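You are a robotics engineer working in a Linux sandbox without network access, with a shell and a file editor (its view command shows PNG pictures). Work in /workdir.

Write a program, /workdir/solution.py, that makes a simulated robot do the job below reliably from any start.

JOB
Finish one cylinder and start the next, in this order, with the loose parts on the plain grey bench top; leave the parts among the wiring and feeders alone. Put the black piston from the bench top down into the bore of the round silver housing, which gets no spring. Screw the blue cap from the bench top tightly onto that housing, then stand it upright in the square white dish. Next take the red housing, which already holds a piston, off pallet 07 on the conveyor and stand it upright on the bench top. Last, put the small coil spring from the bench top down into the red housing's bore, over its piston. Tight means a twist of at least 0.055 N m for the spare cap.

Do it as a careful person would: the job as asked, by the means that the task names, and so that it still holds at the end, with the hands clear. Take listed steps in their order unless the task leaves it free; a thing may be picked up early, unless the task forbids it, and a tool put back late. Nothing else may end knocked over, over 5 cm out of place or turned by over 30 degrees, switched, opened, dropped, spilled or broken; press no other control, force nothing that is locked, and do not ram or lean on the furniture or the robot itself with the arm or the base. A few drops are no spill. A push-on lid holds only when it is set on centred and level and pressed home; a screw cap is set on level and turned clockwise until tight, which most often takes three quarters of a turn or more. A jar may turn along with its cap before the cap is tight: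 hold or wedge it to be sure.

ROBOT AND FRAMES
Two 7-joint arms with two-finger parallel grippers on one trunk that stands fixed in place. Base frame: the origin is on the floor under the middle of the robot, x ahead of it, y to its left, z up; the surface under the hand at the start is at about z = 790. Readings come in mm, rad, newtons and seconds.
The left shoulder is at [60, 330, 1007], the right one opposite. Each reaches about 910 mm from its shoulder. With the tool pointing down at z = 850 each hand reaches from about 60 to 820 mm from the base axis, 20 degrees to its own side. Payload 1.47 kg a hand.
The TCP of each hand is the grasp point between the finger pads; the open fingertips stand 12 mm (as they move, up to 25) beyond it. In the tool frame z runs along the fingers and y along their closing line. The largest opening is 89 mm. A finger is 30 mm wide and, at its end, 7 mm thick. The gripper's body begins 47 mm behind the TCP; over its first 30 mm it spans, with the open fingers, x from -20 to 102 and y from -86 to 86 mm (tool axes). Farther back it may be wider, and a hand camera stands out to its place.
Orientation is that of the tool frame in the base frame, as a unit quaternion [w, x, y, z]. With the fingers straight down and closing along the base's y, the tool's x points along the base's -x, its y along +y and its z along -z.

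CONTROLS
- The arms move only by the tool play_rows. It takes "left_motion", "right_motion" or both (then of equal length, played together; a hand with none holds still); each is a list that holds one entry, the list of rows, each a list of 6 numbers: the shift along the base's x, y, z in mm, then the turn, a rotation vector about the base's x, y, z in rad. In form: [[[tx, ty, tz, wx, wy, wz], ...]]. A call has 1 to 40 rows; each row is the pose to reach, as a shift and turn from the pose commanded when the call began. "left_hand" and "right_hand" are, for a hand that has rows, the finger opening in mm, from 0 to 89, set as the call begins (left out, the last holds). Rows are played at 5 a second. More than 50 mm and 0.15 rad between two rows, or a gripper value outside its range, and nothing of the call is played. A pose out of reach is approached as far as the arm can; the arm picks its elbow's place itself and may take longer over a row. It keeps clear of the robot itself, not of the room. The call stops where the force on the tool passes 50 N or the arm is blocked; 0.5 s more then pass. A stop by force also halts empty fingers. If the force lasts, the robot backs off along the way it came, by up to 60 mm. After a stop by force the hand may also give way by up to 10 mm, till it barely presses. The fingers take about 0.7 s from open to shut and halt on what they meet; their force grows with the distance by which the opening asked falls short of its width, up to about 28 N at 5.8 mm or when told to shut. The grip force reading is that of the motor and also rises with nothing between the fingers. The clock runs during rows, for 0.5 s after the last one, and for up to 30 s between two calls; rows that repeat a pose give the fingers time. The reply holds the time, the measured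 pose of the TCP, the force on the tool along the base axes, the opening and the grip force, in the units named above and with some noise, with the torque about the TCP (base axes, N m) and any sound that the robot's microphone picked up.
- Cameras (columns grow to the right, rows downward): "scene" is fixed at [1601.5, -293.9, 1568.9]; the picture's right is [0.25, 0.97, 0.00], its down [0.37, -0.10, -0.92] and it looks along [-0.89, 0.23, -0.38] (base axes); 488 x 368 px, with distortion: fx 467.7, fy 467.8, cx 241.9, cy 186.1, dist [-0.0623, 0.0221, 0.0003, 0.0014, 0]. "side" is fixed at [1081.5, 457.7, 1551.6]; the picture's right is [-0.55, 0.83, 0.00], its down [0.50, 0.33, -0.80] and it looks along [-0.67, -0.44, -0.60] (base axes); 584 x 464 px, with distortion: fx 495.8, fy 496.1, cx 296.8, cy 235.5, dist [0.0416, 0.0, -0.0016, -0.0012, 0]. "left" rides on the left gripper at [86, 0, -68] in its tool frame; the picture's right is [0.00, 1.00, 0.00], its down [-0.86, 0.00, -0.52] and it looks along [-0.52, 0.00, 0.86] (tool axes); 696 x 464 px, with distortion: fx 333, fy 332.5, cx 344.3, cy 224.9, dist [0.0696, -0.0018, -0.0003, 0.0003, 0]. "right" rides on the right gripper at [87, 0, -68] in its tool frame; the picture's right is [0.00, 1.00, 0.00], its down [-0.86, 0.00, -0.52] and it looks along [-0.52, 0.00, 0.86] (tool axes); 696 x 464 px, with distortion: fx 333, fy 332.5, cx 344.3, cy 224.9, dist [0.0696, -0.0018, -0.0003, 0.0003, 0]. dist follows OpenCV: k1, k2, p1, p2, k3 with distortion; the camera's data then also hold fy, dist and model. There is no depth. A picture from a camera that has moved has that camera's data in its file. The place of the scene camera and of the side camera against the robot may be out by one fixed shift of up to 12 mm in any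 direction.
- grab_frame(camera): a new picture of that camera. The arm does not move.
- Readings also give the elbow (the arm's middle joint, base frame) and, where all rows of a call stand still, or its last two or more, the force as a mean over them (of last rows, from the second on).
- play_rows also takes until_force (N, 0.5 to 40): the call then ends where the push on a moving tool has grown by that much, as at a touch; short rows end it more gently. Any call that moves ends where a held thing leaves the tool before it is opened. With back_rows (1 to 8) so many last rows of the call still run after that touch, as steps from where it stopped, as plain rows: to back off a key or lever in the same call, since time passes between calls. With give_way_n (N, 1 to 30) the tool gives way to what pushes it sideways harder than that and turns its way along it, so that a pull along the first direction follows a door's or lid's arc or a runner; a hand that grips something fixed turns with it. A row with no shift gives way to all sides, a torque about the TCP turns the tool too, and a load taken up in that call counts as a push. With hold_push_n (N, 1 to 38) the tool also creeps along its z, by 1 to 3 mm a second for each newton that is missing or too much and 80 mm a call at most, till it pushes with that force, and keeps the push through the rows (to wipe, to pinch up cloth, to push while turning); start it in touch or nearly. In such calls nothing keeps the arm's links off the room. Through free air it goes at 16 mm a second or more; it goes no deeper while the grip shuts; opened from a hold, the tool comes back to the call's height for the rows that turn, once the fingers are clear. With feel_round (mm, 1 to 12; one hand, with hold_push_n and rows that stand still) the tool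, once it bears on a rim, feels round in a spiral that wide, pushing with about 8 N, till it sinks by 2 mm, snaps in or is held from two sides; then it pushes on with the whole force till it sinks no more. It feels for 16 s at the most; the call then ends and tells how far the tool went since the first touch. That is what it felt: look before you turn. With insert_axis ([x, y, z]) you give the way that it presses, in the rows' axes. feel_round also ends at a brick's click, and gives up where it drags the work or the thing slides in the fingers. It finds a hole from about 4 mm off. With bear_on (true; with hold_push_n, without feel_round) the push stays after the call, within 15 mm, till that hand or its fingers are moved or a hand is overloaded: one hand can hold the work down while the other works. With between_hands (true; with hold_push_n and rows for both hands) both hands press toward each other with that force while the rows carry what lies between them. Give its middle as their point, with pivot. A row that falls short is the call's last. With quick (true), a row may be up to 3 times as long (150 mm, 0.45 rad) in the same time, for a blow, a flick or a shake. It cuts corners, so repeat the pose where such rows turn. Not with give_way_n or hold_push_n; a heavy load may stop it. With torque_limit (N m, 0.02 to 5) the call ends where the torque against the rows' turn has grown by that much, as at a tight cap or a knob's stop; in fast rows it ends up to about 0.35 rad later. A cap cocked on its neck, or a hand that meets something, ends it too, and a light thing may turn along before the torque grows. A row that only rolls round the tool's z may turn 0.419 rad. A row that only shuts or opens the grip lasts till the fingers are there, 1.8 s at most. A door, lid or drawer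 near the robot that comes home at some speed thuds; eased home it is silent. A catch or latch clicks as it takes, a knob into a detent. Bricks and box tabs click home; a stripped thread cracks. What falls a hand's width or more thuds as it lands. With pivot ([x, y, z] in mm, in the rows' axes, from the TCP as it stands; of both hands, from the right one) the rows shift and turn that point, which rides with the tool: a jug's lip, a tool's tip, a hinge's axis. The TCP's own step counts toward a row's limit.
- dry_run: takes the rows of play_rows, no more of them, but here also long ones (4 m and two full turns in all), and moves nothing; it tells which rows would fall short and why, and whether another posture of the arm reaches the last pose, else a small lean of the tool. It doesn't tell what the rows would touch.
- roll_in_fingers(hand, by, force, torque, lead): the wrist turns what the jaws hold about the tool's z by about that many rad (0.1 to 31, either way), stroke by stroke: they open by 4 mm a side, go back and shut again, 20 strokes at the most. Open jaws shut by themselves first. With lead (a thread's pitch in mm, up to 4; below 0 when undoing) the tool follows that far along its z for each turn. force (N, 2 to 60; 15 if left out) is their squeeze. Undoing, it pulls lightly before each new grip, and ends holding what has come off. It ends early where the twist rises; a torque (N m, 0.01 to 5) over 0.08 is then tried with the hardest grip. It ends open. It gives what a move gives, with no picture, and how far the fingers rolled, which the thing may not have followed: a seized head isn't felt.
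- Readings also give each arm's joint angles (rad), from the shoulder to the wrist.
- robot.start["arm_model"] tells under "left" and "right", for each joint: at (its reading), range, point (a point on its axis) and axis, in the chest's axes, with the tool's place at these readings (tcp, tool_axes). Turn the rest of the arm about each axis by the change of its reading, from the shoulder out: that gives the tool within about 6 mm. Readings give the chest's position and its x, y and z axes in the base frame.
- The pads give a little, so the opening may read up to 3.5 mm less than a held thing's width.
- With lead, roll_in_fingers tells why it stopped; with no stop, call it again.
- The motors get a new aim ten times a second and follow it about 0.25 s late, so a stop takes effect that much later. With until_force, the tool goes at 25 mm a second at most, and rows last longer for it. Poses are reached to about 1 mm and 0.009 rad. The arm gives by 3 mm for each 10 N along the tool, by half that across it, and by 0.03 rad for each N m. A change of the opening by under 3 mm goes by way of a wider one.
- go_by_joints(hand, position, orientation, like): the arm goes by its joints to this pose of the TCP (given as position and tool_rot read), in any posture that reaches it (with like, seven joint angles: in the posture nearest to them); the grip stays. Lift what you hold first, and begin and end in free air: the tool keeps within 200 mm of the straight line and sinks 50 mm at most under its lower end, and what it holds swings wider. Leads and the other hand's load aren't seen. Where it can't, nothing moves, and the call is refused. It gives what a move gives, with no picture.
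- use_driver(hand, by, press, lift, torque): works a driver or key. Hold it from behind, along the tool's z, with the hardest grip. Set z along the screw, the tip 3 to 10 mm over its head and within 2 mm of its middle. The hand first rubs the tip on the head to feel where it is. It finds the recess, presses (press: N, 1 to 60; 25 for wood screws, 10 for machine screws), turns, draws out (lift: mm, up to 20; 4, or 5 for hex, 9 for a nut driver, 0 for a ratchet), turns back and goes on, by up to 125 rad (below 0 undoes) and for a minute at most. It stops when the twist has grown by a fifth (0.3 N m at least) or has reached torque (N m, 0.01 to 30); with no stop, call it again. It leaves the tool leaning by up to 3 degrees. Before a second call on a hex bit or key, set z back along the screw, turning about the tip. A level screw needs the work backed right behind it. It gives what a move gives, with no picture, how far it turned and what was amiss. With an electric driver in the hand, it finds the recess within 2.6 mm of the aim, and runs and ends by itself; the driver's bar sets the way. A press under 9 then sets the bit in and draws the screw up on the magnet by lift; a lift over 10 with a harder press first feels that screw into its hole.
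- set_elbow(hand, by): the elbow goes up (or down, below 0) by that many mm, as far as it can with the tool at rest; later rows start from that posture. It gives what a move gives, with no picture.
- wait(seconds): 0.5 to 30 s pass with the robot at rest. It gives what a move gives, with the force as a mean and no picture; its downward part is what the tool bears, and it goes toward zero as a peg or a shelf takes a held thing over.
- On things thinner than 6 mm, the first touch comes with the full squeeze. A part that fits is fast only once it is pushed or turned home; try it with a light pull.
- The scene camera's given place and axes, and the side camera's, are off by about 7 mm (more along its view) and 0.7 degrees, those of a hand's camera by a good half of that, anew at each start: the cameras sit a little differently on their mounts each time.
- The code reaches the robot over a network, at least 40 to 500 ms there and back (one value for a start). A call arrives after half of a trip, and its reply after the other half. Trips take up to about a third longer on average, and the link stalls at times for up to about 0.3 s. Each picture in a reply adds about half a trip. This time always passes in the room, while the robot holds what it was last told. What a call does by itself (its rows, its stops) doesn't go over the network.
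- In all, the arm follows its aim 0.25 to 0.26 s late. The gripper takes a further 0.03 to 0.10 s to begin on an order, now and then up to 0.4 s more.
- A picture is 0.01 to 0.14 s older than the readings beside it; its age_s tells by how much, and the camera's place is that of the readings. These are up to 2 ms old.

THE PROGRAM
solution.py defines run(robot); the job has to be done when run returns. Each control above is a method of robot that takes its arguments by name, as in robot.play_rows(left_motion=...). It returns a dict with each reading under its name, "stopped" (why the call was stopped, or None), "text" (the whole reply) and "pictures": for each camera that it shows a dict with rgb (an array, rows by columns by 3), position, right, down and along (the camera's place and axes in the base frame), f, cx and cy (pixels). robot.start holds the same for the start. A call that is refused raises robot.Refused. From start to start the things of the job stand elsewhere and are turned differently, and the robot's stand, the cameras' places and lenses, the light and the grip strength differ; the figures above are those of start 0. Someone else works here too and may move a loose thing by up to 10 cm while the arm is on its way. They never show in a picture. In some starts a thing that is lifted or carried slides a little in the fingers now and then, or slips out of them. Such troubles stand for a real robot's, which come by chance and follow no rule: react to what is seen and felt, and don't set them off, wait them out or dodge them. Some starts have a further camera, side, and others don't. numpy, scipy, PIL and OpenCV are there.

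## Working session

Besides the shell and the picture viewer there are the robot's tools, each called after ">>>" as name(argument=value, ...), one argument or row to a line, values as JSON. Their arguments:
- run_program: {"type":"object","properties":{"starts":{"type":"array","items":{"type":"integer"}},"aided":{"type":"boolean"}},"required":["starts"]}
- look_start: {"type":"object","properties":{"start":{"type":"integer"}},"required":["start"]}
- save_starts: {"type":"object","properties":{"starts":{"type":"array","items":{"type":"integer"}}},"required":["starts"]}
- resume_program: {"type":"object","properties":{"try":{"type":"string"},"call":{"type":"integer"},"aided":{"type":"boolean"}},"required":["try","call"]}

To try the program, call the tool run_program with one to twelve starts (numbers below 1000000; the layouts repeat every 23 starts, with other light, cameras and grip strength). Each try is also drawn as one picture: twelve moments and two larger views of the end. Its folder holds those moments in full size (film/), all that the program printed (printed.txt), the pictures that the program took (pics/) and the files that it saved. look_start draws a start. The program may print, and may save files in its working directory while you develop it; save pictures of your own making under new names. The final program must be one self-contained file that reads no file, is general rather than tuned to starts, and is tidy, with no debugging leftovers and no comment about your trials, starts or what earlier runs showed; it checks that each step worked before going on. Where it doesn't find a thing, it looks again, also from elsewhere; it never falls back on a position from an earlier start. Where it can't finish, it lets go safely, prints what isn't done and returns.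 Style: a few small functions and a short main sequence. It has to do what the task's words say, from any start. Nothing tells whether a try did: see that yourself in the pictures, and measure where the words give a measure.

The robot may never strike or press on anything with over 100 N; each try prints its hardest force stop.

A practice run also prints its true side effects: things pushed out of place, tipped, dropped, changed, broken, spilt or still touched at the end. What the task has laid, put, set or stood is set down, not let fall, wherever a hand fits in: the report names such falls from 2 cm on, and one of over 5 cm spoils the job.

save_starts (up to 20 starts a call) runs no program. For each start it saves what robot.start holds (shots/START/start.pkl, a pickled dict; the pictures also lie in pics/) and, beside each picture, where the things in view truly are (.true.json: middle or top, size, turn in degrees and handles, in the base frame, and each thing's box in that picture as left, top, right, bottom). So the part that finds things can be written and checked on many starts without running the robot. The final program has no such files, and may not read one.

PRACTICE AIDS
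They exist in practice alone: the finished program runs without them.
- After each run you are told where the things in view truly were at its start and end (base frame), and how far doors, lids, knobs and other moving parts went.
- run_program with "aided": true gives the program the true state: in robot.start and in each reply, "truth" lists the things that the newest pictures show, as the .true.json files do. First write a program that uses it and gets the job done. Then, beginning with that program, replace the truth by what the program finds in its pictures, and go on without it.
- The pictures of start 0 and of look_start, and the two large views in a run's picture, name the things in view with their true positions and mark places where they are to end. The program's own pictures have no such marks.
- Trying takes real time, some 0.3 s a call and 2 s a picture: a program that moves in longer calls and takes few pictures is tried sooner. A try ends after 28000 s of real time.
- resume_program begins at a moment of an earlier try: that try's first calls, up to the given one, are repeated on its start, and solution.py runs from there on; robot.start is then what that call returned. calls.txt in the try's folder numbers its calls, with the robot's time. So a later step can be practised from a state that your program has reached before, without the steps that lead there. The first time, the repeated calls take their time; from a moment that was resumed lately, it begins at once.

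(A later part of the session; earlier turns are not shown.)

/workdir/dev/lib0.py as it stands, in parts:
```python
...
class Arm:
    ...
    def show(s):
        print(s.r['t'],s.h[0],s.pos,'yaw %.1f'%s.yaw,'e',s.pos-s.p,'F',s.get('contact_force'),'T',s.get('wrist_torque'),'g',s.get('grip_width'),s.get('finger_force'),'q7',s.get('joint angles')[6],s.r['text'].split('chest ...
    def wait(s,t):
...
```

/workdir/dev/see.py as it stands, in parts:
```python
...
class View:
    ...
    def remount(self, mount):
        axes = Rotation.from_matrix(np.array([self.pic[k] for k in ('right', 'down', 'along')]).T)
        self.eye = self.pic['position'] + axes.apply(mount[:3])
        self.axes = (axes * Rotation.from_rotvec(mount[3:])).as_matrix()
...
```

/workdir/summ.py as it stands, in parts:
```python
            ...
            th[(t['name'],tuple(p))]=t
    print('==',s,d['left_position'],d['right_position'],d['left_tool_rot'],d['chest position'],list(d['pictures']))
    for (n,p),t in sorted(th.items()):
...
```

View /workdir/v/a.png

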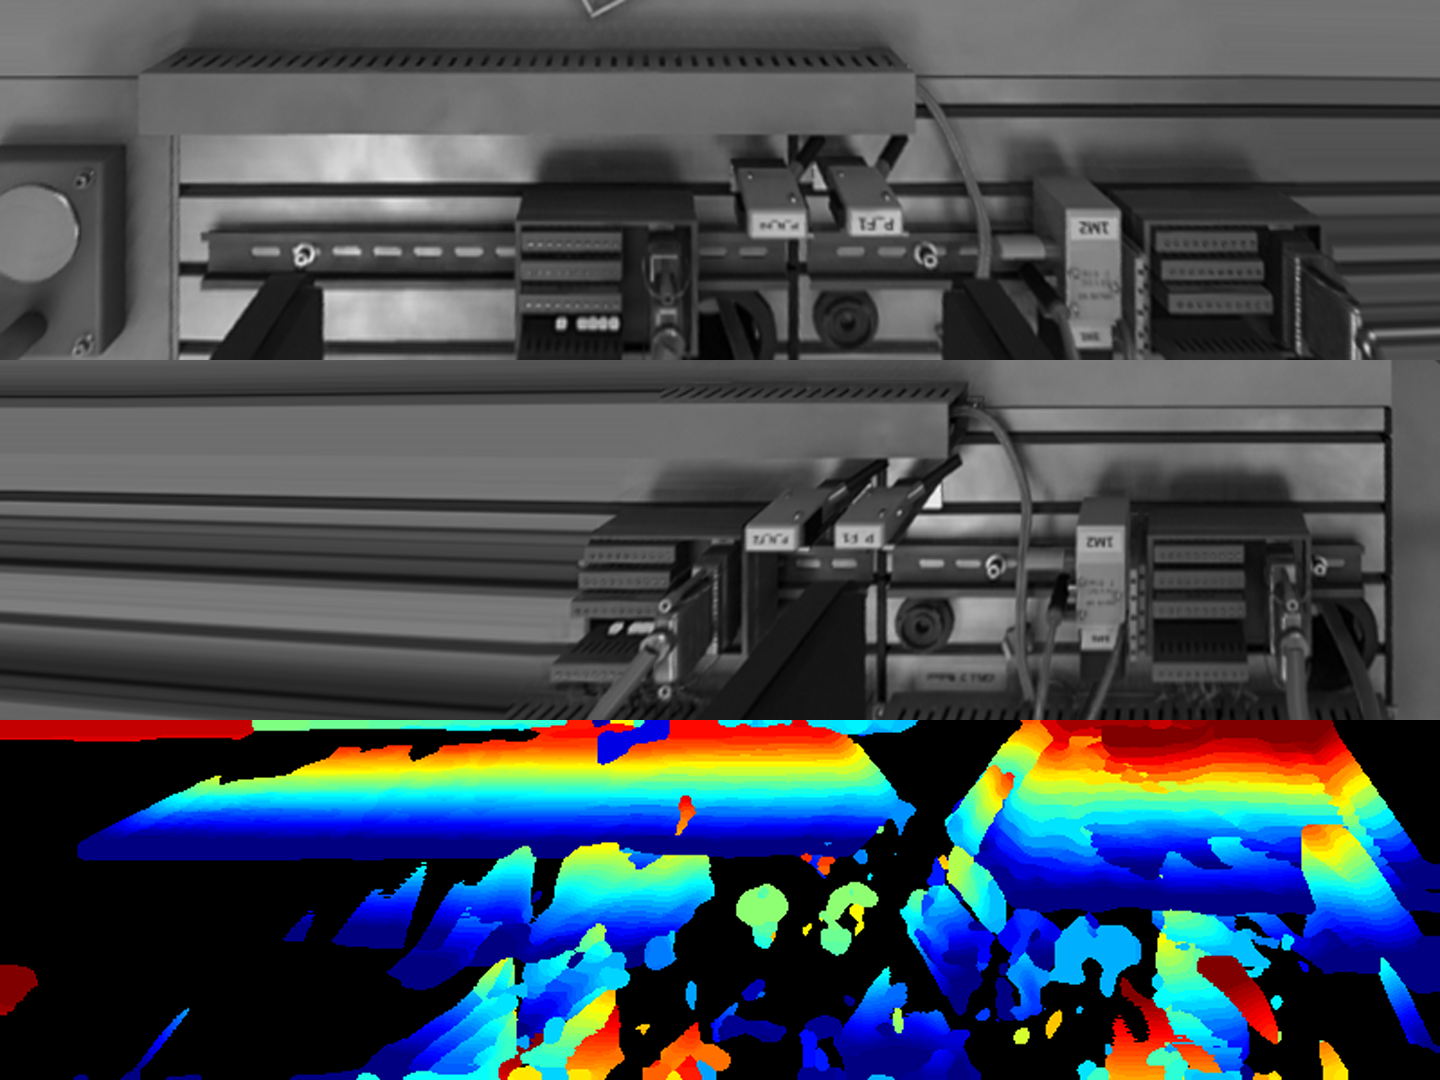

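```bash
cd /workdir; cat > dev/main.py <<'E'
"""Finishes one cylinder (piston, cap, dish) and starts the next (red housing, spring).

Lengths are in mm and angles in degrees. A thing's place is its foot: the middle of its underside.
"""
import cv2
import numpy as np
from numpy.linalg import norm
from scipy.optimize import least_squares
from scipy.spatial.transform import Rotation

UP = np.array([0., 0., 1.])
BENCH = 790.          # first guess of the bench's height
CLEARANCE = 44        # a carried thing passes this high over the bench
BORE_DEPTH = 25       # height of a housing's rim
CAPPED_HEIGHT = 29
TIGHT = 0.085         # N m, with a margin over the 0.055 that is asked for

# How things look: colour channel, least score of a match, and layers (shade, radius, bottom, top)
# that are painted one over the other.
RINGS = [(-.3, 20, 0, 25), (1, 20, 25, 25), (-1, 17.75, 25, 25), (1, 12, 25, 25), (-.7, 10.5, 25, 25)]
LOOKS = {
    'piston': ('grey', .7, [(-1, 9.8, 0, 3.5), (-1, 4.2, 0, 24)]),
    'housing': ('grey', .5, RINGS),
    'cap': ('blue', .7, [(1, 19.8, 5.5, 8), (0, 4.5, 6, 6)]),
    'cylinder': ('blue', .7, [(1, 19.8, 26.5, 29), (0, 4.5, 27, 27)]),
    'dish': ('grey', .45, [(1, 40, 10, 10), (-1, 37, 10, 10), (.7, 36, 3, 3)]),
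    'red housing': ('red', .6, [(1, 19.8, 0, 25), (0, 4.5, 20, 27)]),
    'rod': ('grey', .5, [(1, 4, 27, 27), (.3, 1.7, 27, 27)]),
    'spring': ('grey', .55, [(1, 7, 0, 17)]),
}
# How things are gripped: their width, and the fingertips' height over their foot.
GRIPS = {'piston': (8.7, 16), 'cap': (40, 4), 'cylinder': (40, 14), 'red housing': (40, 12.5), 'spring': (14, 10)}


class Trouble(Exception):
    """A step did not work out."""


# ---------------------------------------------------------------- seeing

def blur(image, sigma):
    return cv2.GaussianBlur(image, (0, 0), sigma)


def grid(centre, cells, res):
    """A level square of points around the centre."""
    x, y = np.mgrid[-cells:cells + 1, -cells:cells + 1] * res
    return np.dstack([x, y, 0 * x]) + centre


class View:
    """A hand camera's picture, with the camera's place corrected for the error of its mount."""

    def __init__(self, picture, mount):
        self.picture = picture
        self.lens = np.array([[picture['f'], 0, picture['cx']], [0, picture['fy'], picture['cy']], [0, 0, 1]])
        self.remount(mount)
        rgb = picture['rgb'].astype(np.float32)
        r, g, b = np.moveaxis((rgb / 128) ** 2.2, 2, 0)
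        self.channels = {'grey': rgb.mean(2) / np.median(rgb[:250].mean(2)),
                         'blue': (b - (r + g) / 2) / (r + g + b + .03),
                         'red': (r - (b + g) / 2) / (r + g + b + .03)}

    def remount(self, mount):
        axes = Rotation.from_matrix(np.transpose([self.picture[k] for k in ('right', 'down', 'along')]))
        self.eye = self.picture['position'] + axes.apply(mount[:3])
        self.axes = (axes * Rotation.from_rotvec(mount[3:6])).as_matrix()

    def project(self, points):
        x, y, z = np.moveaxis((points - self.eye) @ self.axes, -1, 0)
        x, y = x / np.maximum(z, 1), y / np.maximum(z, 1)
        k1, k2, p1, p2, k3 = self.picture['dist']
        r = np.minimum(x * x + y * y, 4)
        s = 1 + r * (k1 + r * (k2 + r * k3))
        u = x * s + 2 * p1 * x * y + p2 * (r + 2 * x * x)
        v = y * s + 2 * p2 * x * y + p1 * (r + 2 * y * y)
        return np.float32(self.lens[0, 0] * u + self.lens[0, 2]), np.float32(self.lens[1, 1] * v + self.lens[1, 2])

    def shows(self, points):
        """Which points lie in the part of the picture that the fingers leave free."""
        u, v = self.project(points)
        rows, columns = self.picture['rgb'].shape[:2]
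        return (u > 0) & (u < columns - 1) & (v > 0) & (v < .6 * rows)

    def sample(self, channel, points):
        return cv2.remap(self.channels[channel], *self.project(points), cv2.INTER_CUBIC, borderMode=cv2.BORDER_REPLICATE)

    def outline(self, channel):
        """Rays (camera axes) along the outline of the largest patch of that colour."""
        image = cv2.resize(self.channels[channel], None, fx=3, fy=3, interpolation=cv2.INTER_CUBIC)
        level = max((np.percentile(image, 99.9) + np.median(image)) / 2, .25)
        contours = cv2.findContours(np.uint8(image > level), cv2.RETR_EXTERNAL, cv2.CHAIN_APPROX_NONE)[0]
        contours = [c for c in contours if cv2.contourArea(c) > max(2500, .85 * cv2.contourArea(cv2.convexHull(c)))]
        if not contours:
            raise Trouble(f'nothing {channel} is in view')
        pixels = max(contours, key=cv2.contourArea)
        pixels = (pixels[np.linspace(0, len(pixels) - 1, 120).astype(int)] - 1.) / 3
        rays = cv2.undistortPoints(pixels, self.lens, np.array(self.picture['dist']))[:, 0]
        return np.c_[rays, np.ones(len(rays))]


def miss(eye, rays, foot, bottom, top):
    """By how much (x + iy) each ray misses a stretch of a thing's upright axis."""
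    slope = (rays[..., 0] + 1j * rays[..., 1]) / rays[..., 2]
    at_bottom = complex(*(eye - foot)[:2]) + slope * (foot[2] + bottom - eye[2])
    rise = -(at_bottom * slope.conj()).real / (abs(slope) ** 2 + 1e-9)
    return at_bottom + slope * np.clip(rise, 0, top - bottom)


def misfit(view, outline, kind, foot):
    """How far an outline's rays are from grazing the thing if it stands at that foot."""
    _, radius, bottom, top = LOOKS[kind][2][0]
    return abs(miss(view.eye, outline @ view.axes.T, foot, bottom, top)) - radius


def edges(image, res):
    sigma = max(.6 / res, 1)
    return blur(image, sigma) - blur(image, 3 * sigma)


def grain(image, res):
    """The direction of fine lines, be they bright or dark, as a doubled angle."""
    x, y = np.gradient(blur(image, max(.2 / res, .5)), res)
    weight = x * x + y * y + (.06 * min(1, .5 / res)) ** 2
    return blur(np.dstack([(x * x - y * y) / weight, 2 * x * y / weight]), .8 / res)


def templates(kind, eye, points, foot, res):
    """Yields, for each way the thing may be turned, its expected picture and the windows to compare."""
    rays = points - eye
    if kind == 'spring':
        coils = [miss(eye, rays, foot, z, z) + 1e-6 for z in np.linspace(.5, 16.5, 12)]
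        lines = sum((c / abs(c)) ** 2 * np.exp(-(abs(c) - 6.5) ** 2 / 1.3) for c in coils)
        lines /= abs(lines) + .7
        yield blur(np.float32(np.dstack([lines.real, lines.imag])), .8 / res), [abs(miss(eye, rays, foot, 0, 17)) < 9.5]
        return
    layers = [(shade, radius, miss(eye, rays, foot, *span)) for shade, radius, *span in LOOKS[kind][2]]
    for turn in np.exp(1j * np.radians(np.arange(0, 90, 6))) if kind == 'dish' else [1]:
        image = np.zeros(points.shape[:2], np.float32)
        for shade, radius, offset in layers:
            x, y = abs((offset * turn).real), abs((offset * turn).imag)
            distance = np.maximum(x, y) if kind == 'dish' else abs(offset)
            image += np.clip((radius - distance) / res + .5, 0, 1) * (shade - image)
        image = edges(image, res)
        window = blur(abs(image), 1 / res) > .08 * abs(image).max()
        yield image, [window & (x > y), window & (x <= y)] if kind == 'dish' else [window]


def match(view, kind, guess, span, res):
    """The score (up to 1) and foot of the best match within span of the guess."""
    channel, _, layers = LOOKS[kind]
    centre = guess + UP * layers[0][3]
    reach, size = round(span / res), round((layers[0][1] * 1.4 + 14) / res)
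    image = view.sample(channel, grid(centre, reach + size, res))
    image, noise = (grain(image, res), .1) if kind == 'spring' else (edges(image, res), .01)
    image = np.atleast_3d(image)
    power = (image ** 2).sum(2) + noise ** 2
    score = 0
    for expected, windows in templates(kind, view.eye, grid(centre, size, res), guess, res):
        parts = [(np.atleast_3d(expected) * w[..., None], np.float32(w)) for w in windows]
        score = np.maximum(score, np.min([
            cv2.matchTemplate(image, part, cv2.TM_CCORR)
            / np.sqrt((part ** 2).sum() * cv2.matchTemplate(power, w, cv2.TM_CCORR)) for part, w in parts], 0))
    score *= view.shows(grid(centre, reach, res))
    i, j = np.add(np.unravel_index(score[1:-1, 1:-1].argmax(), (2 * reach - 1,) * 2), 1)
    fine = [(a - c) / min(2 * (a - 2 * b + c), -1e-9) for a, b, c in (score[i - 1:i + 2, j], score[i, j - 1:j + 2])]
    return float(score[i, j]), guess + res * np.r_[np.clip(fine, -1, 1) + [i - reach, j - reach], 0]


def sightings(views, kind, height):
    """Places on the bench that may hold the thing, the likeliest first."""
    span, res = (110, 1.5) if kind == 'dish' else (38, .8)
    found = []
    for view in views:
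        for tile in grid([*view.eye[:2], height], 380 // span // 2 + 1, 2 * span - 6).reshape(-1, 3):
            if view.shows(grid(tile, 2, span / 2)).any():
                found.append(match(view, kind, tile, span, res))
    places = []
    for score, foot in sorted(found, key=lambda f: -f[0]):
        if score > .65 * LOOKS[kind][1] and all(norm(foot - other) > 20 for other in places):
            places.append(foot)
    return places


def clutter(view, centre, span):
    """Points on the bench around the centre, and how much there is to see at each."""
    points = grid(centre + 4 * UP, span, 1.)
    return points, np.maximum(abs(edges(view.sample('grey', points), 1)) - .006, 0)


# ---------------------------------------------------------------- moving

def orientation(yaw, tilt):
    """Fingers down and camera toward the robot, then leaned forward by tilt and turned by yaw."""
    return Rotation.from_euler('ZY', [yaw, 180 - tilt], degrees=True)


def fingertips(opening):
    """How far the fingertips stand beyond the TCP."""
    return np.interp(opening, [0, 13, 25, 38, 45, 60, 89], [24.8, 25.3, 25.1, 24.2, 23.5, 21.3, 12.2])


class Arm:
    def __init__(self, robot, side):
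        self.robot, self.side, self.reply = robot, side, robot.start
        self.sign = 1 if side == 'left' else -1
        self.shoulder = np.array([60, 330 * self.sign])
        self.mount = np.zeros(6)
        self.load = None
        self.hang = np.zeros(3)     # the load's foot in the tool frame
        self.yaw = self.tilt = 0.
        self.resync()

    def read(self, name):
        return np.array(self.reply[f'{self.side}_{name}'])

    def resync(self):
        """Takes the measured pose as the commanded one."""
        self.aim, self.turn = self.read('position'), Rotation.from_quat(np.roll(self.read('tool_rot'), -1))
        x, y, _ = self.turn.apply([-1, 0, 0])
        self.yaw += (np.degrees(np.arctan2(y, x)) - self.yaw + 180) % 360 - 180

    def strain(self, place):
        """How far a place is from where the arm works best; it reaches up to 230."""
        return abs(norm(place[:2] - self.shoulder) - 470)

    def easy_yaw(self, place, extra=0):
        """A yaw well within the wrist's range at that place; extra may be from -90 to 200."""
        x, y = place[:2] - self.shoulder
        return np.degrees(np.arctan2(y, x)) + self.sign * (110 + extra)

    def move(self, to=None, yaw=None, tilt=None, step=40, grip=None, **options):
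        """Moves in a straight line; tells why it stopped early, if it did."""
        start = np.r_[self.aim, self.yaw, self.tilt]
        goal = np.r_[self.aim if to is None else to, self.yaw if yaw is None else yaw, self.tilt if tilt is None else tilt]
        count = int(max(norm((goal - start)[:3]) / step, norm((goal - start)[3:]) / 7.5)) + 1
        if grip is not None:
            options[f'{self.side}_hand'] = float(grip)
        calls = 1 + max(count // 41, int(abs(goal[3] - start[3]) // 165))
        for poses in np.array_split(np.linspace(start, goal, count + 1)[1:], calls):
            rows = [np.r_[p[:3] - self.aim, (orientation(*p[3:]) * self.turn.inv()).as_rotvec()].tolist() for p in poses]
            self.reply = self.robot.play_rows(**{f'{self.side}_motion': [rows]}, **options)
            self.aim, (self.yaw, self.tilt) = poses[-1, :3], poses[-1, 3:]
            self.turn = orientation(self.yaw, self.tilt)
            stopped = self.reply['stopped']
            if stopped or norm(self.read('position') - self.aim) > 8:
                self.resync()
                return stopped or 'fell short'

    def go(self, to=None, yaw=None, tilt=None, **options):
        """A move through free air, which has to arrive with its load."""
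        stopped = self.move(to, yaw, tilt, **options)
        if self.load and not self.holds(self.load):
            kind, self.load = self.load, None
            raise Trouble(f'the {kind} slipped out of the fingers')
        if stopped:
            raise Trouble(f'the {self.side} arm did not get through: {stopped}')

    def holds(self, kind):
        return -4 < self.read('grip_width') - GRIPS[kind][0] < 2.5

    def settle(self, to):
        """Goes to a point as exactly as the servos allow."""
        self.go(to)
        self.go(to)
        for _ in range(3):
            error = self.read('position') - to
            if norm(error[:2]) < .45:
                break
            self.aim = self.aim + .7 * error
            self.go(to)

    def feel_down(self, to, force=3):
        """Creeps to the point; tells whether something was touched on the way."""
        return bool(self.move(to, step=1.5, until_force=force))

    def rise(self, height):
        if self.aim[2] < height - 3:
            self.go([*self.aim[:2], height], step=20)

    def look(self, place, offset, yaw=None, tilt=0, **options):
        """A picture with the place at that offset from the TCP, in tool axes."""
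        yaw = self.easy_yaw(place) if yaw is None else yaw
        self.go(place - orientation(yaw, tilt).apply(offset), yaw, tilt, **options)
        return View(self.robot.grab_frame(camera=self.side)['pictures'][self.side], self.mount)

    def foot(self):
        """Where the load's foot is."""
        return self.read('position') + self.turn.apply(self.hang)

    def over(self, foot):
        """The TCP's place that puts the load's foot there."""
        return foot - self.turn.apply(self.hang)


class Cell:
    """The two arms, and what is known of the things on the bench."""

    def __init__(self, robot):
        self.left, self.right = self.arms = Arm(robot, 'left'), Arm(robot, 'right')
        self.bench = BENCH
        self.places = {}
        self.views = []
        self.surveys = 0
        self.middle = None

    def park(self, arm):
        spot = np.array([280, 400 * arm.sign, self.bench + 360])
        if norm(arm.aim - spot) > 20:
            arm.rise(self.bench + 85)
            arm.go(spot, 20 * arm.sign, 0, grip=89)

    def use(self, *places, arm=None):
        """The arm that suits all of the places best, with the other one out of its way."""
        arm = arm or min(self.arms, key=lambda a: max(a.strain(p) for p in places))
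        self.park(self.right if arm is self.left else self.left)
        return arm

    def in_reach(self, *places):
        return any(all(arm.strain(p) < 230 for p in places) for arm in self.arms)

    def survey(self):
        """Pictures of the whole working area, from other places each time."""
        height, shift = [(190, 0), (140, 40), (250, -30)][self.surveys % 3]
        self.surveys += 1
        self.views = []
        for arm, y in ((self.right, -230), (self.left, 110)):
            self.use(arm=arm)
            for x in np.linspace(270, 720 - height, 700 // height):
                view = arm.look(np.array([x, y + shift, self.bench]), (0, 0, height), 10 * arm.sign, grip=None if arm.load else 89)
                self.views.append((arm, view))

    def guesses(self, kind, arm):
        """Yields places worth a close look: the last known, those around it, then anywhere."""
        tried = []

        def fresh(places):
            others = [p for k, p in self.places.items() if k != kind and k != 'dish']
            places = [p for p in places if self.in_reach(p) and all(norm((p - q)[:2]) > 25 for q in others + tried)]
            tried.extend(places[:8 if kind == 'spring' else 2])
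            return places[:8 if kind == 'spring' else 2]

        if kind in self.places:
            last = self.places[kind]
            yield last
            view = self.use(last, arm=arm).look(last, (-20, 0, 190))
            yield from fresh([p for p in sightings([view], kind, self.bench) if norm(p - last) < 150])
        for again in range(0 if arm and arm.load else 3):
            if again or not self.views:
                self.survey()
                tried.clear()
            for owner, view in self.views:
                view.remount(owner.mount)
            yield from fresh(sightings([view for _, view in self.views], kind, self.bench))

    def find(self, kind, arm=None):
        """Locates a thing by a close look; gives the arm that looked and its view."""
        for guess in self.guesses(kind, arm):
            for _ in range(3):
                looker = self.use(guess, arm=arm)
                if looker.strain(guess) > 230:
                    self.places[kind] = guess
                    raise Trouble(f'the {kind} is out of reach of the {looker.side} arm')
                height = CLEARANCE + looker.hang[2] if looker.load else 85
                view = looker.look(guess, (30, 0, height + 40) if kind == 'dish' else (55, 0, height))
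                score, foot = match(view, kind, guess, 20, .8)
                if kind != 'dish':
                    score, foot = match(view, kind, foot, 2, .3)
                if score < LOOKS[kind][1]:
                    break
                if norm(foot - guess) < 8:
                    self.places[kind] = foot
                    return looker, view
                guess = foot
        self.places.pop(kind, None)
        raise Trouble(f'the {kind} cannot be found')

    def calibrate(self, arm):
        """Finds the error of a hand camera's mount, and the bench's height, from views of the cap."""
        self.find('cap', arm)
        cap = self.places['cap']
        poses = [((-30, 60, 150), -90, 0), ((40, 0, 85), -90, 0), ((0, -40, 85), 0, 0),
                 ((0, -50, 120), 0, -25), ((40, 30, 85), 80, 0), ((0, 0, 105), 80, 20)]
        views = [arm.look(cap, offset, arm.easy_yaw(cap, extra), tilt) for offset, extra, tilt in poses]
        outlines = [view.outline('blue') for view in views]
        start, spread = np.r_[np.zeros(6), cap], np.array([5, 5, 8, .008, .008, .008, 30, 30, 3])

        def errors(x):
            for view in views:
                view.remount(x)
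            return np.r_[np.concatenate([misfit(v, o, 'cap', x[6:]) for v, o in zip(views, outlines)]), .5 * (x - start) / spread]

        fit = least_squares(errors, start, x_scale=spread)
        print('cal', fit.x[:3], np.degrees(fit.x[3:6]), fit.x[6:], fit.fun.std())
        if fit.fun.std() > .3:
            raise Trouble('the views of the cap disagree')
        arm.mount, self.places['cap'], self.bench = fit.x[:6], fit.x[6:], fit.x[8]
        self.middle = self.places['cap']

    def free_yaw(self, arm, view, kind):
        """The yaw at which the fingers have most room beside the thing."""
        foot, half = self.places[kind], GRIPS[kind][0] / 2
        points, busy = clutter(view, foot, 60)
        for _, radius, *span in LOOKS[kind][2]:
            busy[abs(miss(view.eye, points - view.eye, foot, 0, span[1])) < radius + 6] = 0
        offset = (points - foot) @ [1, 1j, 0]

        def cost(extra):
            local = offset * np.exp(-1j * np.radians(arm.easy_yaw(foot, extra)))
            return busy[(abs(local.real) < 19) & (abs(local.imag) < half + 26)].sum() + abs(extra) / 90

        return arm.easy_yaw(foot, min(range(-90, 90, 15), key=cost))

    def grip(self, arm, kind, foot, yaw, tilt=0):
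        """Takes hold of the thing at that foot and lifts it."""
        width, height = GRIPS[kind]
        turn = orientation(yaw, tilt)
        tcp = foot + height * UP - turn.apply([0, 0, fingertips(width)])
        arm.go([*tcp[:2], arm.aim[2]], yaw, tilt, grip=width + 16)
        arm.settle(tcp + (34 - height) * UP)
        if arm.feel_down(tcp, force=5):
            raise Trouble(f'something is in the way beside the {kind}')
        arm.settle(tcp)
        arm.move(grip=0)
        if not arm.holds(kind):
            raise Trouble(f'the fingers missed the {kind}')
        arm.load, arm.hang = kind, turn.inv().apply(foot - arm.read('position'))
        self.places.pop(kind, None)
        arm.rise(tcp[2] + CLEARANCE)

    def pick(self, kind, *goals):
        """Picks a thing up from the bench with an arm that also reaches the goals, and gives that arm."""
        if kind not in self.places:
            self.find(kind)
        if not self.in_reach(self.places[kind], *goals):
            self.stand(self.pick(kind, self.middle))
        arm, view = self.find(kind, self.use(self.places[kind], *goals))
        self.grip(arm, kind, self.places[kind], self.free_yaw(arm, view, kind))
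        return arm

    def release(self, arm):
        arm.move(grip=arm.read('grip_width') + 12)
        arm.load = None
        arm.rise(self.bench + 85)

    def set_down(self, arm, foot):
        """Lowers the load till it stands there, and lets go."""
        kind = arm.load
        arm.go(arm.over(foot + CLEARANCE * UP))
        arm.go(arm.over(foot + 20 * UP), step=10)
        if not arm.feel_down(arm.over(foot - 6 * UP)) or not arm.holds(kind):
            raise Trouble(f'the {kind} met no support')
        self.places[kind] = np.r_[arm.foot()[:2], foot[2]]
        self.release(arm)

    def stand(self, arm):
        """Stands the load on a free spot of the bench that both arms reach."""
        view = arm.look(self.middle, (0, 0, 190), arm.easy_yaw(self.middle, 65 if arm.tilt else 0), arm.tilt)
        points, busy = clutter(view, self.middle, 140)
        busy[~view.shows(points)] = .03
        away = norm((points - self.middle)[..., :2], axis=2)
        cost = blur(busy, 26) * 1000 + away / 500 + (away > 80) * 1000
        self.set_down(arm, np.r_[points.reshape(-1, 3)[cost.argmin(), :2], self.bench])

    def recover(self):
        """Leaves both hands empty and clear of the bench."""
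        for arm in self.arms:
            if arm.load and arm.holds(arm.load):
                arm.rise(self.bench + CLEARANCE + arm.hang[2])
                self.stand(arm)
            elif arm.aim[2] < self.bench + 80:
                self.release(arm)
            arm.load = None


# ---------------------------------------------------------------- the steps

def get_ready(cell):
    for arm in (cell.left, cell.right):
        if not arm.mount.any():
            cell.calibrate(arm)


def insert_piston(cell):
    cell.find('housing')
    arm = cell.pick('piston', cell.places['housing'])
    cell.find('housing', arm)
    rim = cell.places['housing'] + BORE_DEPTH * UP
    arm.go(arm.over(rim + (CLEARANCE - BORE_DEPTH) * UP))
    for attempt in range(6):
        arm.settle(arm.over(rim + 5 * UP))
        touched = arm.feel_down(arm.over(rim - 13.5 * UP))
        print('piston', touched, arm.foot() - rim)
        if arm.foot()[2] < rim[2] - 8:
            break
    else:
        raise Trouble('the piston does not go into the bore')
    cell.release(arm)
    cell.find('housing', arm)


def screw_cap(cell):
    cell.find('housing')
    arm = cell.pick('cap', cell.places['housing'])
    cell.find('housing', arm)
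    seat = cell.places['housing'] + (CAPPED_HEIGHT - 8) * UP
    arm.go(arm.over(seat + (CLEARANCE - 21) * UP))
    for attempt in range(6):
        arm.settle(arm.over(seat + 10 * UP))
        touched = arm.feel_down(arm.over(seat - 3 * UP))
        print('cap', touched, arm.foot() - seat, arm.read('contact_force'))
        if arm.foot()[2] < seat[2] + 2.2:
            break
    else:
        raise Trouble('the cap does not go onto the housing')
    arm.move(yaw=arm.yaw - 90, hold_push_n=6)
    arm.resync()
    print('turned', arm.foot() - seat, arm.read('contact_force'), arm.read('wrist_torque'))
    cell.release(arm)
    cell.places['cylinder'] = cell.places.pop('housing')


def tighten_cap(cell):
    arm, _ = cell.find('cylinder')
    top = cell.places['cylinder'] + (CAPPED_HEIGHT + fingertips(20)) * UP
    arm.go([*top[:2], arm.aim[2]], arm.easy_yaw(top) + 45, grip=20)
    arm.settle(top + 9 * UP)
    arm.feel_down(top - 4 * UP)
    print('top', arm.read('position') - top, arm.read('contact_force'))
    for _ in range(3):
        arm.move(hold_push_n=30)
    for _ in range(3):
        arm.move(yaw=arm.yaw - 30, hold_push_n=30)
        print('twist', arm.read('position') - top, arm.read('contact_force'), arm.read('wrist_torque'))
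    arm.resync()
    arm.move(arm.aim + 20 * UP, step=4)
    arm.resync()
    arm.rise(cell.bench + 85)


def fill_dish(cell):
    cell.find('dish')
    arm = cell.pick('cylinder', cell.places['dish'])
    cell.find('dish', arm)
    cell.set_down(arm, cell.places['dish'] + 3 * UP)


def fetch_red_housing(cell):
    arm = cell.use(arm=cell.left)
    arm.rise(cell.bench + 200)
    arm.go([420, 200, cell.bench + 360], grip=89)
    views = [arm.look(np.array([480, 300, cell.bench + 360]), (0, 0, 0), 20, 15)]
    outlines = [views[0].outline('red')]
    foot = views[0].eye + views[0].axes @ outlines[0].mean(0) * 300

    def errors(x):
        return np.concatenate([misfit(v, o, 'red housing', x) / norm(v.eye - foot) * 150 for v, o in zip(views, outlines)])

    foot = least_squares(errors, foot).x
    print('red', foot)
    yaw = arm.easy_yaw(foot, 65)
    arm.go(yaw=yaw, tilt=-25)
    for offset in (15, 0, 120), (15, 0, 95):
        views.append(arm.look(foot, offset, yaw, -25))
        outlines.append(views[-1].outline('red'))
        fit = least_squares(errors, foot)
        foot = fit.x
        print('red', foot, fit.fun.std())
    cell.grip(arm, 'red housing', foot, yaw, -25)
    arm.go([*(cell.middle[:2] + [0, 100]), arm.aim[2]])
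    cell.stand(arm)


def insert_spring(cell):
    cell.find('red housing')
    arm = cell.pick('spring', cell.places['red housing'])
    _, view = cell.find('red housing', arm)
    housing = cell.places['red housing']
    score, rod = match(view, 'rod', housing, 4, .25)
    print('rod', score, rod - housing)
    rim = housing + .8 * (rod - housing) + BORE_DEPTH * UP
    arm.go(arm.over(rim + (CLEARANCE - BORE_DEPTH) * UP))
    arm.settle(arm.over(rim + 6 * UP))
    touched = arm.feel_down(arm.over(rim - 7.5 * UP), force=2.5)
    print('spring', touched, arm.foot() - rim)
    cell.release(arm)
    cell.find('red housing', arm)


STEPS = [get_ready, insert_piston, screw_cap, tighten_cap, fill_dish, fetch_red_housing, insert_spring]


def run(robot):
    cell = Cell(robot)
    for step in STEPS:
        for attempt in range(3):
            try:
                step(cell)
                break
            except Trouble as trouble:
                print(f'{step.__name__}: {trouble}')
                cell.recover()
        else:
            print('not done:', step.__name__)
            break
    for arm in cell.arms:
        cell.park(arm)
E
cat > dev/wrap.py <<'E'
"""dev wrapper: logs calls, pictures and truth to files"""
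import sys,pickle,builtins,traceback,numpy as np,cv2
sys.path.insert(0,'/workdir/dev')
np.set_printoptions(precision=2,suppress=True,linewidth=200)
cv2.setNumThreads(1)
import main
NAMES={'piston':'large piston','housing':'housing','cap':'spare cap','cylinder':'housing','dish':'weighing dish','red housing':'red','spring':'coil spring'}
class Spy:
    def __init__(s,robot):
        s.robot=robot;s.start=robot.start;s.Refused=robot.Refused;s.f=open('trace.txt','w');s.n=0;s.pics=[];s.T={};s.note(robot.start)
    def note(s,r):
        for t in r.get('truth') or []:
            if 'centre' not in t and t['name']!='weighing dish': continue
            n=t['name'];p=np.array(t.get('centre') or t['top'],float)
            if n=='large-bore housing':
                reds=[np.array(u['top'][:2]) for u in r['truth'] if u['name']=='housing red']
                silv=[np.array(u['top'][:2]) for u in r['truth'] if u['name']=='housing silver']
                if any(np.linalg.norm(q-p[:2])<14 for q in reds): n='red'
                elif any(np.linalg.norm(q-p[:2])<14 for q in silv): n='housing'
                else: n='red' if p[2]>900 or ('red' in s.T and np.linalg.norm(s.T['red'][0]-p)<15) else 'housing'
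            s.T[n]=(p,t.get('tilt'),t.get('yaw'))
    def log(s,*a): print(*a,file=s.f,flush=True)
    def __getattr__(s,name):
        f=getattr(s.robot,name)
        def call(**k):
            r=f(**k);s.n+=1;s.note(r)
            if name=='grab_frame':
                s.pics.append(dict(n=s.n,pic=r['pictures'][k['camera']],hand=k['camera'],truth=r.get('truth')))
                s.log(s.n,'PIC',len(s.pics)-1,k['camera'],' '.join(f'{n}:{v[0].astype(int)}t{v[1]}' for n,v in s.T.items() if n in NAMES.values()))
            else:
                h='left' if 'left_motion' in k or k.get('hand')=='left' else 'right'
                o={a:b for a,b in k.items() if 'motion' not in a}
                s.log(s.n,r['t'],h[0],np.array(r[h+'_position']),'F',np.array(r[h+'_contact_force']),'Tz',r[h+'_wrist_torque'][2],'g',r[h+'_grip_width'],'q7',r[h+'_joint angles'][6],o or '',r['stopped'] or '',r['text'].split('chest axes')[1].partition('\n')[2][:160].replace('\n',' '))
            return r
        return call
def run(robot,entry=None):
    spy=Spy(robot);cells=[]
    def pr(*a): spy.log('>>>',*a); (builtins.print(*a) if len(a)==1 else None)
    main.print=pr
    m0=main.match
    def match(view,kind,guess,span,res):
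        sc,f=m0(view,kind,guess,span,res)
        if span<=20:
            t=spy.T.get(NAMES.get(kind));spy.log('   match',kind,'%.2f'%sc,f,'err',(f-t[0])[:2] if t else '')
        return sc,f
    main.match=match
    i0=main.Cell.__init__
    def init(c,r): i0(c,r);cells.append(c)
    main.Cell.__init__=init
    try: (entry or main.run)(spy)
    finally:
        mounts={a.side:a.mount for a in cells[0].arms} if cells else {}
        for p in spy.pics:
            p['pic']=dict(p['pic']);p['pic']['rgb']=cv2.imencode('.png',p['pic']['rgb'])[1]
        pickle.dump(dict(pics=spy.pics,mounts=mounts,bench=cells[0].bench if cells else 790),open('pics.pkl','wb'))
E
cat > solution.py <<'E'
import sys; sys.path.insert(0,'/workdir/dev')
from wrap import run
E
df -h /workdir | tail -1; du -sh runs
```

```text
/dev/vda        252G  2.0G   80G   3% /
504M	runs
```

>>> run_program(
  starts=[3],
  aided=true,
)

```text
start 3: the program ran to its end; ended at 358 s after 236 calls; force stops 0; side effects: none; picture: runs/019_start3/film.png
truly, at the start (base frame, mm): large piston middle [429.0, 152.0, 802.0], turned 16.0 degrees; housing silver top [611.0, -22.0, 793.0], turned 31.0 degrees; large-bore housing middle [611.0, -22.0, 802.0], turned -47.0 degrees; weighing dish top [465.0, -343.0, 793.0], turned -77.0 degrees; large-bore housing middle [792.0, 363.0, 973.0], turned -100.0 degrees; assembly bench top top [480.0, -400.0, 790.0], turned -90.0 degrees; coil spring middle [337.0, -57.0, 798.0], turned -123.0 degrees; housing red top [792.0, 363.0, 964.0], turned -90.0 degrees; small piston middle [510.0, -241.0, 802.0], turned -90.0 degrees; spare cap middle [450.0, -20.0, 794.0], turned -90.0 degrees; weighing dish middle [465.0, -343.0, 795.0], turned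 -77.0 degrees
truly, at the end (base frame, mm): large piston middle [464.0, -343.0, 808.0], turned 133.0 degrees; housing silver top [464.0, -344.0, 796.0], turned -165.0 degrees; large-bore housing middle [464.0, -344.0, 805.0], turned 117.0 degrees; weighing dish top [465.0, -343.0, 793.0], turned -77.0 degrees; large-bore housing middle [455.0, -25.0, 802.0], turned -146.0 degrees; assembly bench top top [480.0, -400.0, 790.0], turned -90.0 degrees; coil spring middle [460.0, -26.0, 820.0], turned -87.0 degrees; housing red top [455.0, -25.0, 793.0], turned -136.0 degrees; spare cap middle [464.0, -344.0, 818.0], turned -55.0 degrees; weighing dish middle [465.0, -343.0, 795.0], turned -77.0 degrees; small piston middle [510.0, -241.0, 802.0], turned -90.0 degrees
truly, parts that move: spring slide slides from 0 (shut) to 80 (open) mm: 0 at the start, 0 to 0 on the way, 0 at the end; conveyor clamp knob turns from 0 (shut) to 180 (open) degrees: 0 at the start, 0 to 0 on the way, 0 at the end; clamp link slides from -5 (shut) to 5 (open) mm: 0 at the start, 0 to 0 on the way, 0 at the end; plate clamp knob turns from 0 (shut) to 180 (open) degrees: 0 at the start, 0 to 0 on the way, 0 at the end; near limit switch slides from 0 (shut) to 4 (open) mm: -0 at the start, -0 to -0 on the way, -0 at the end
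```

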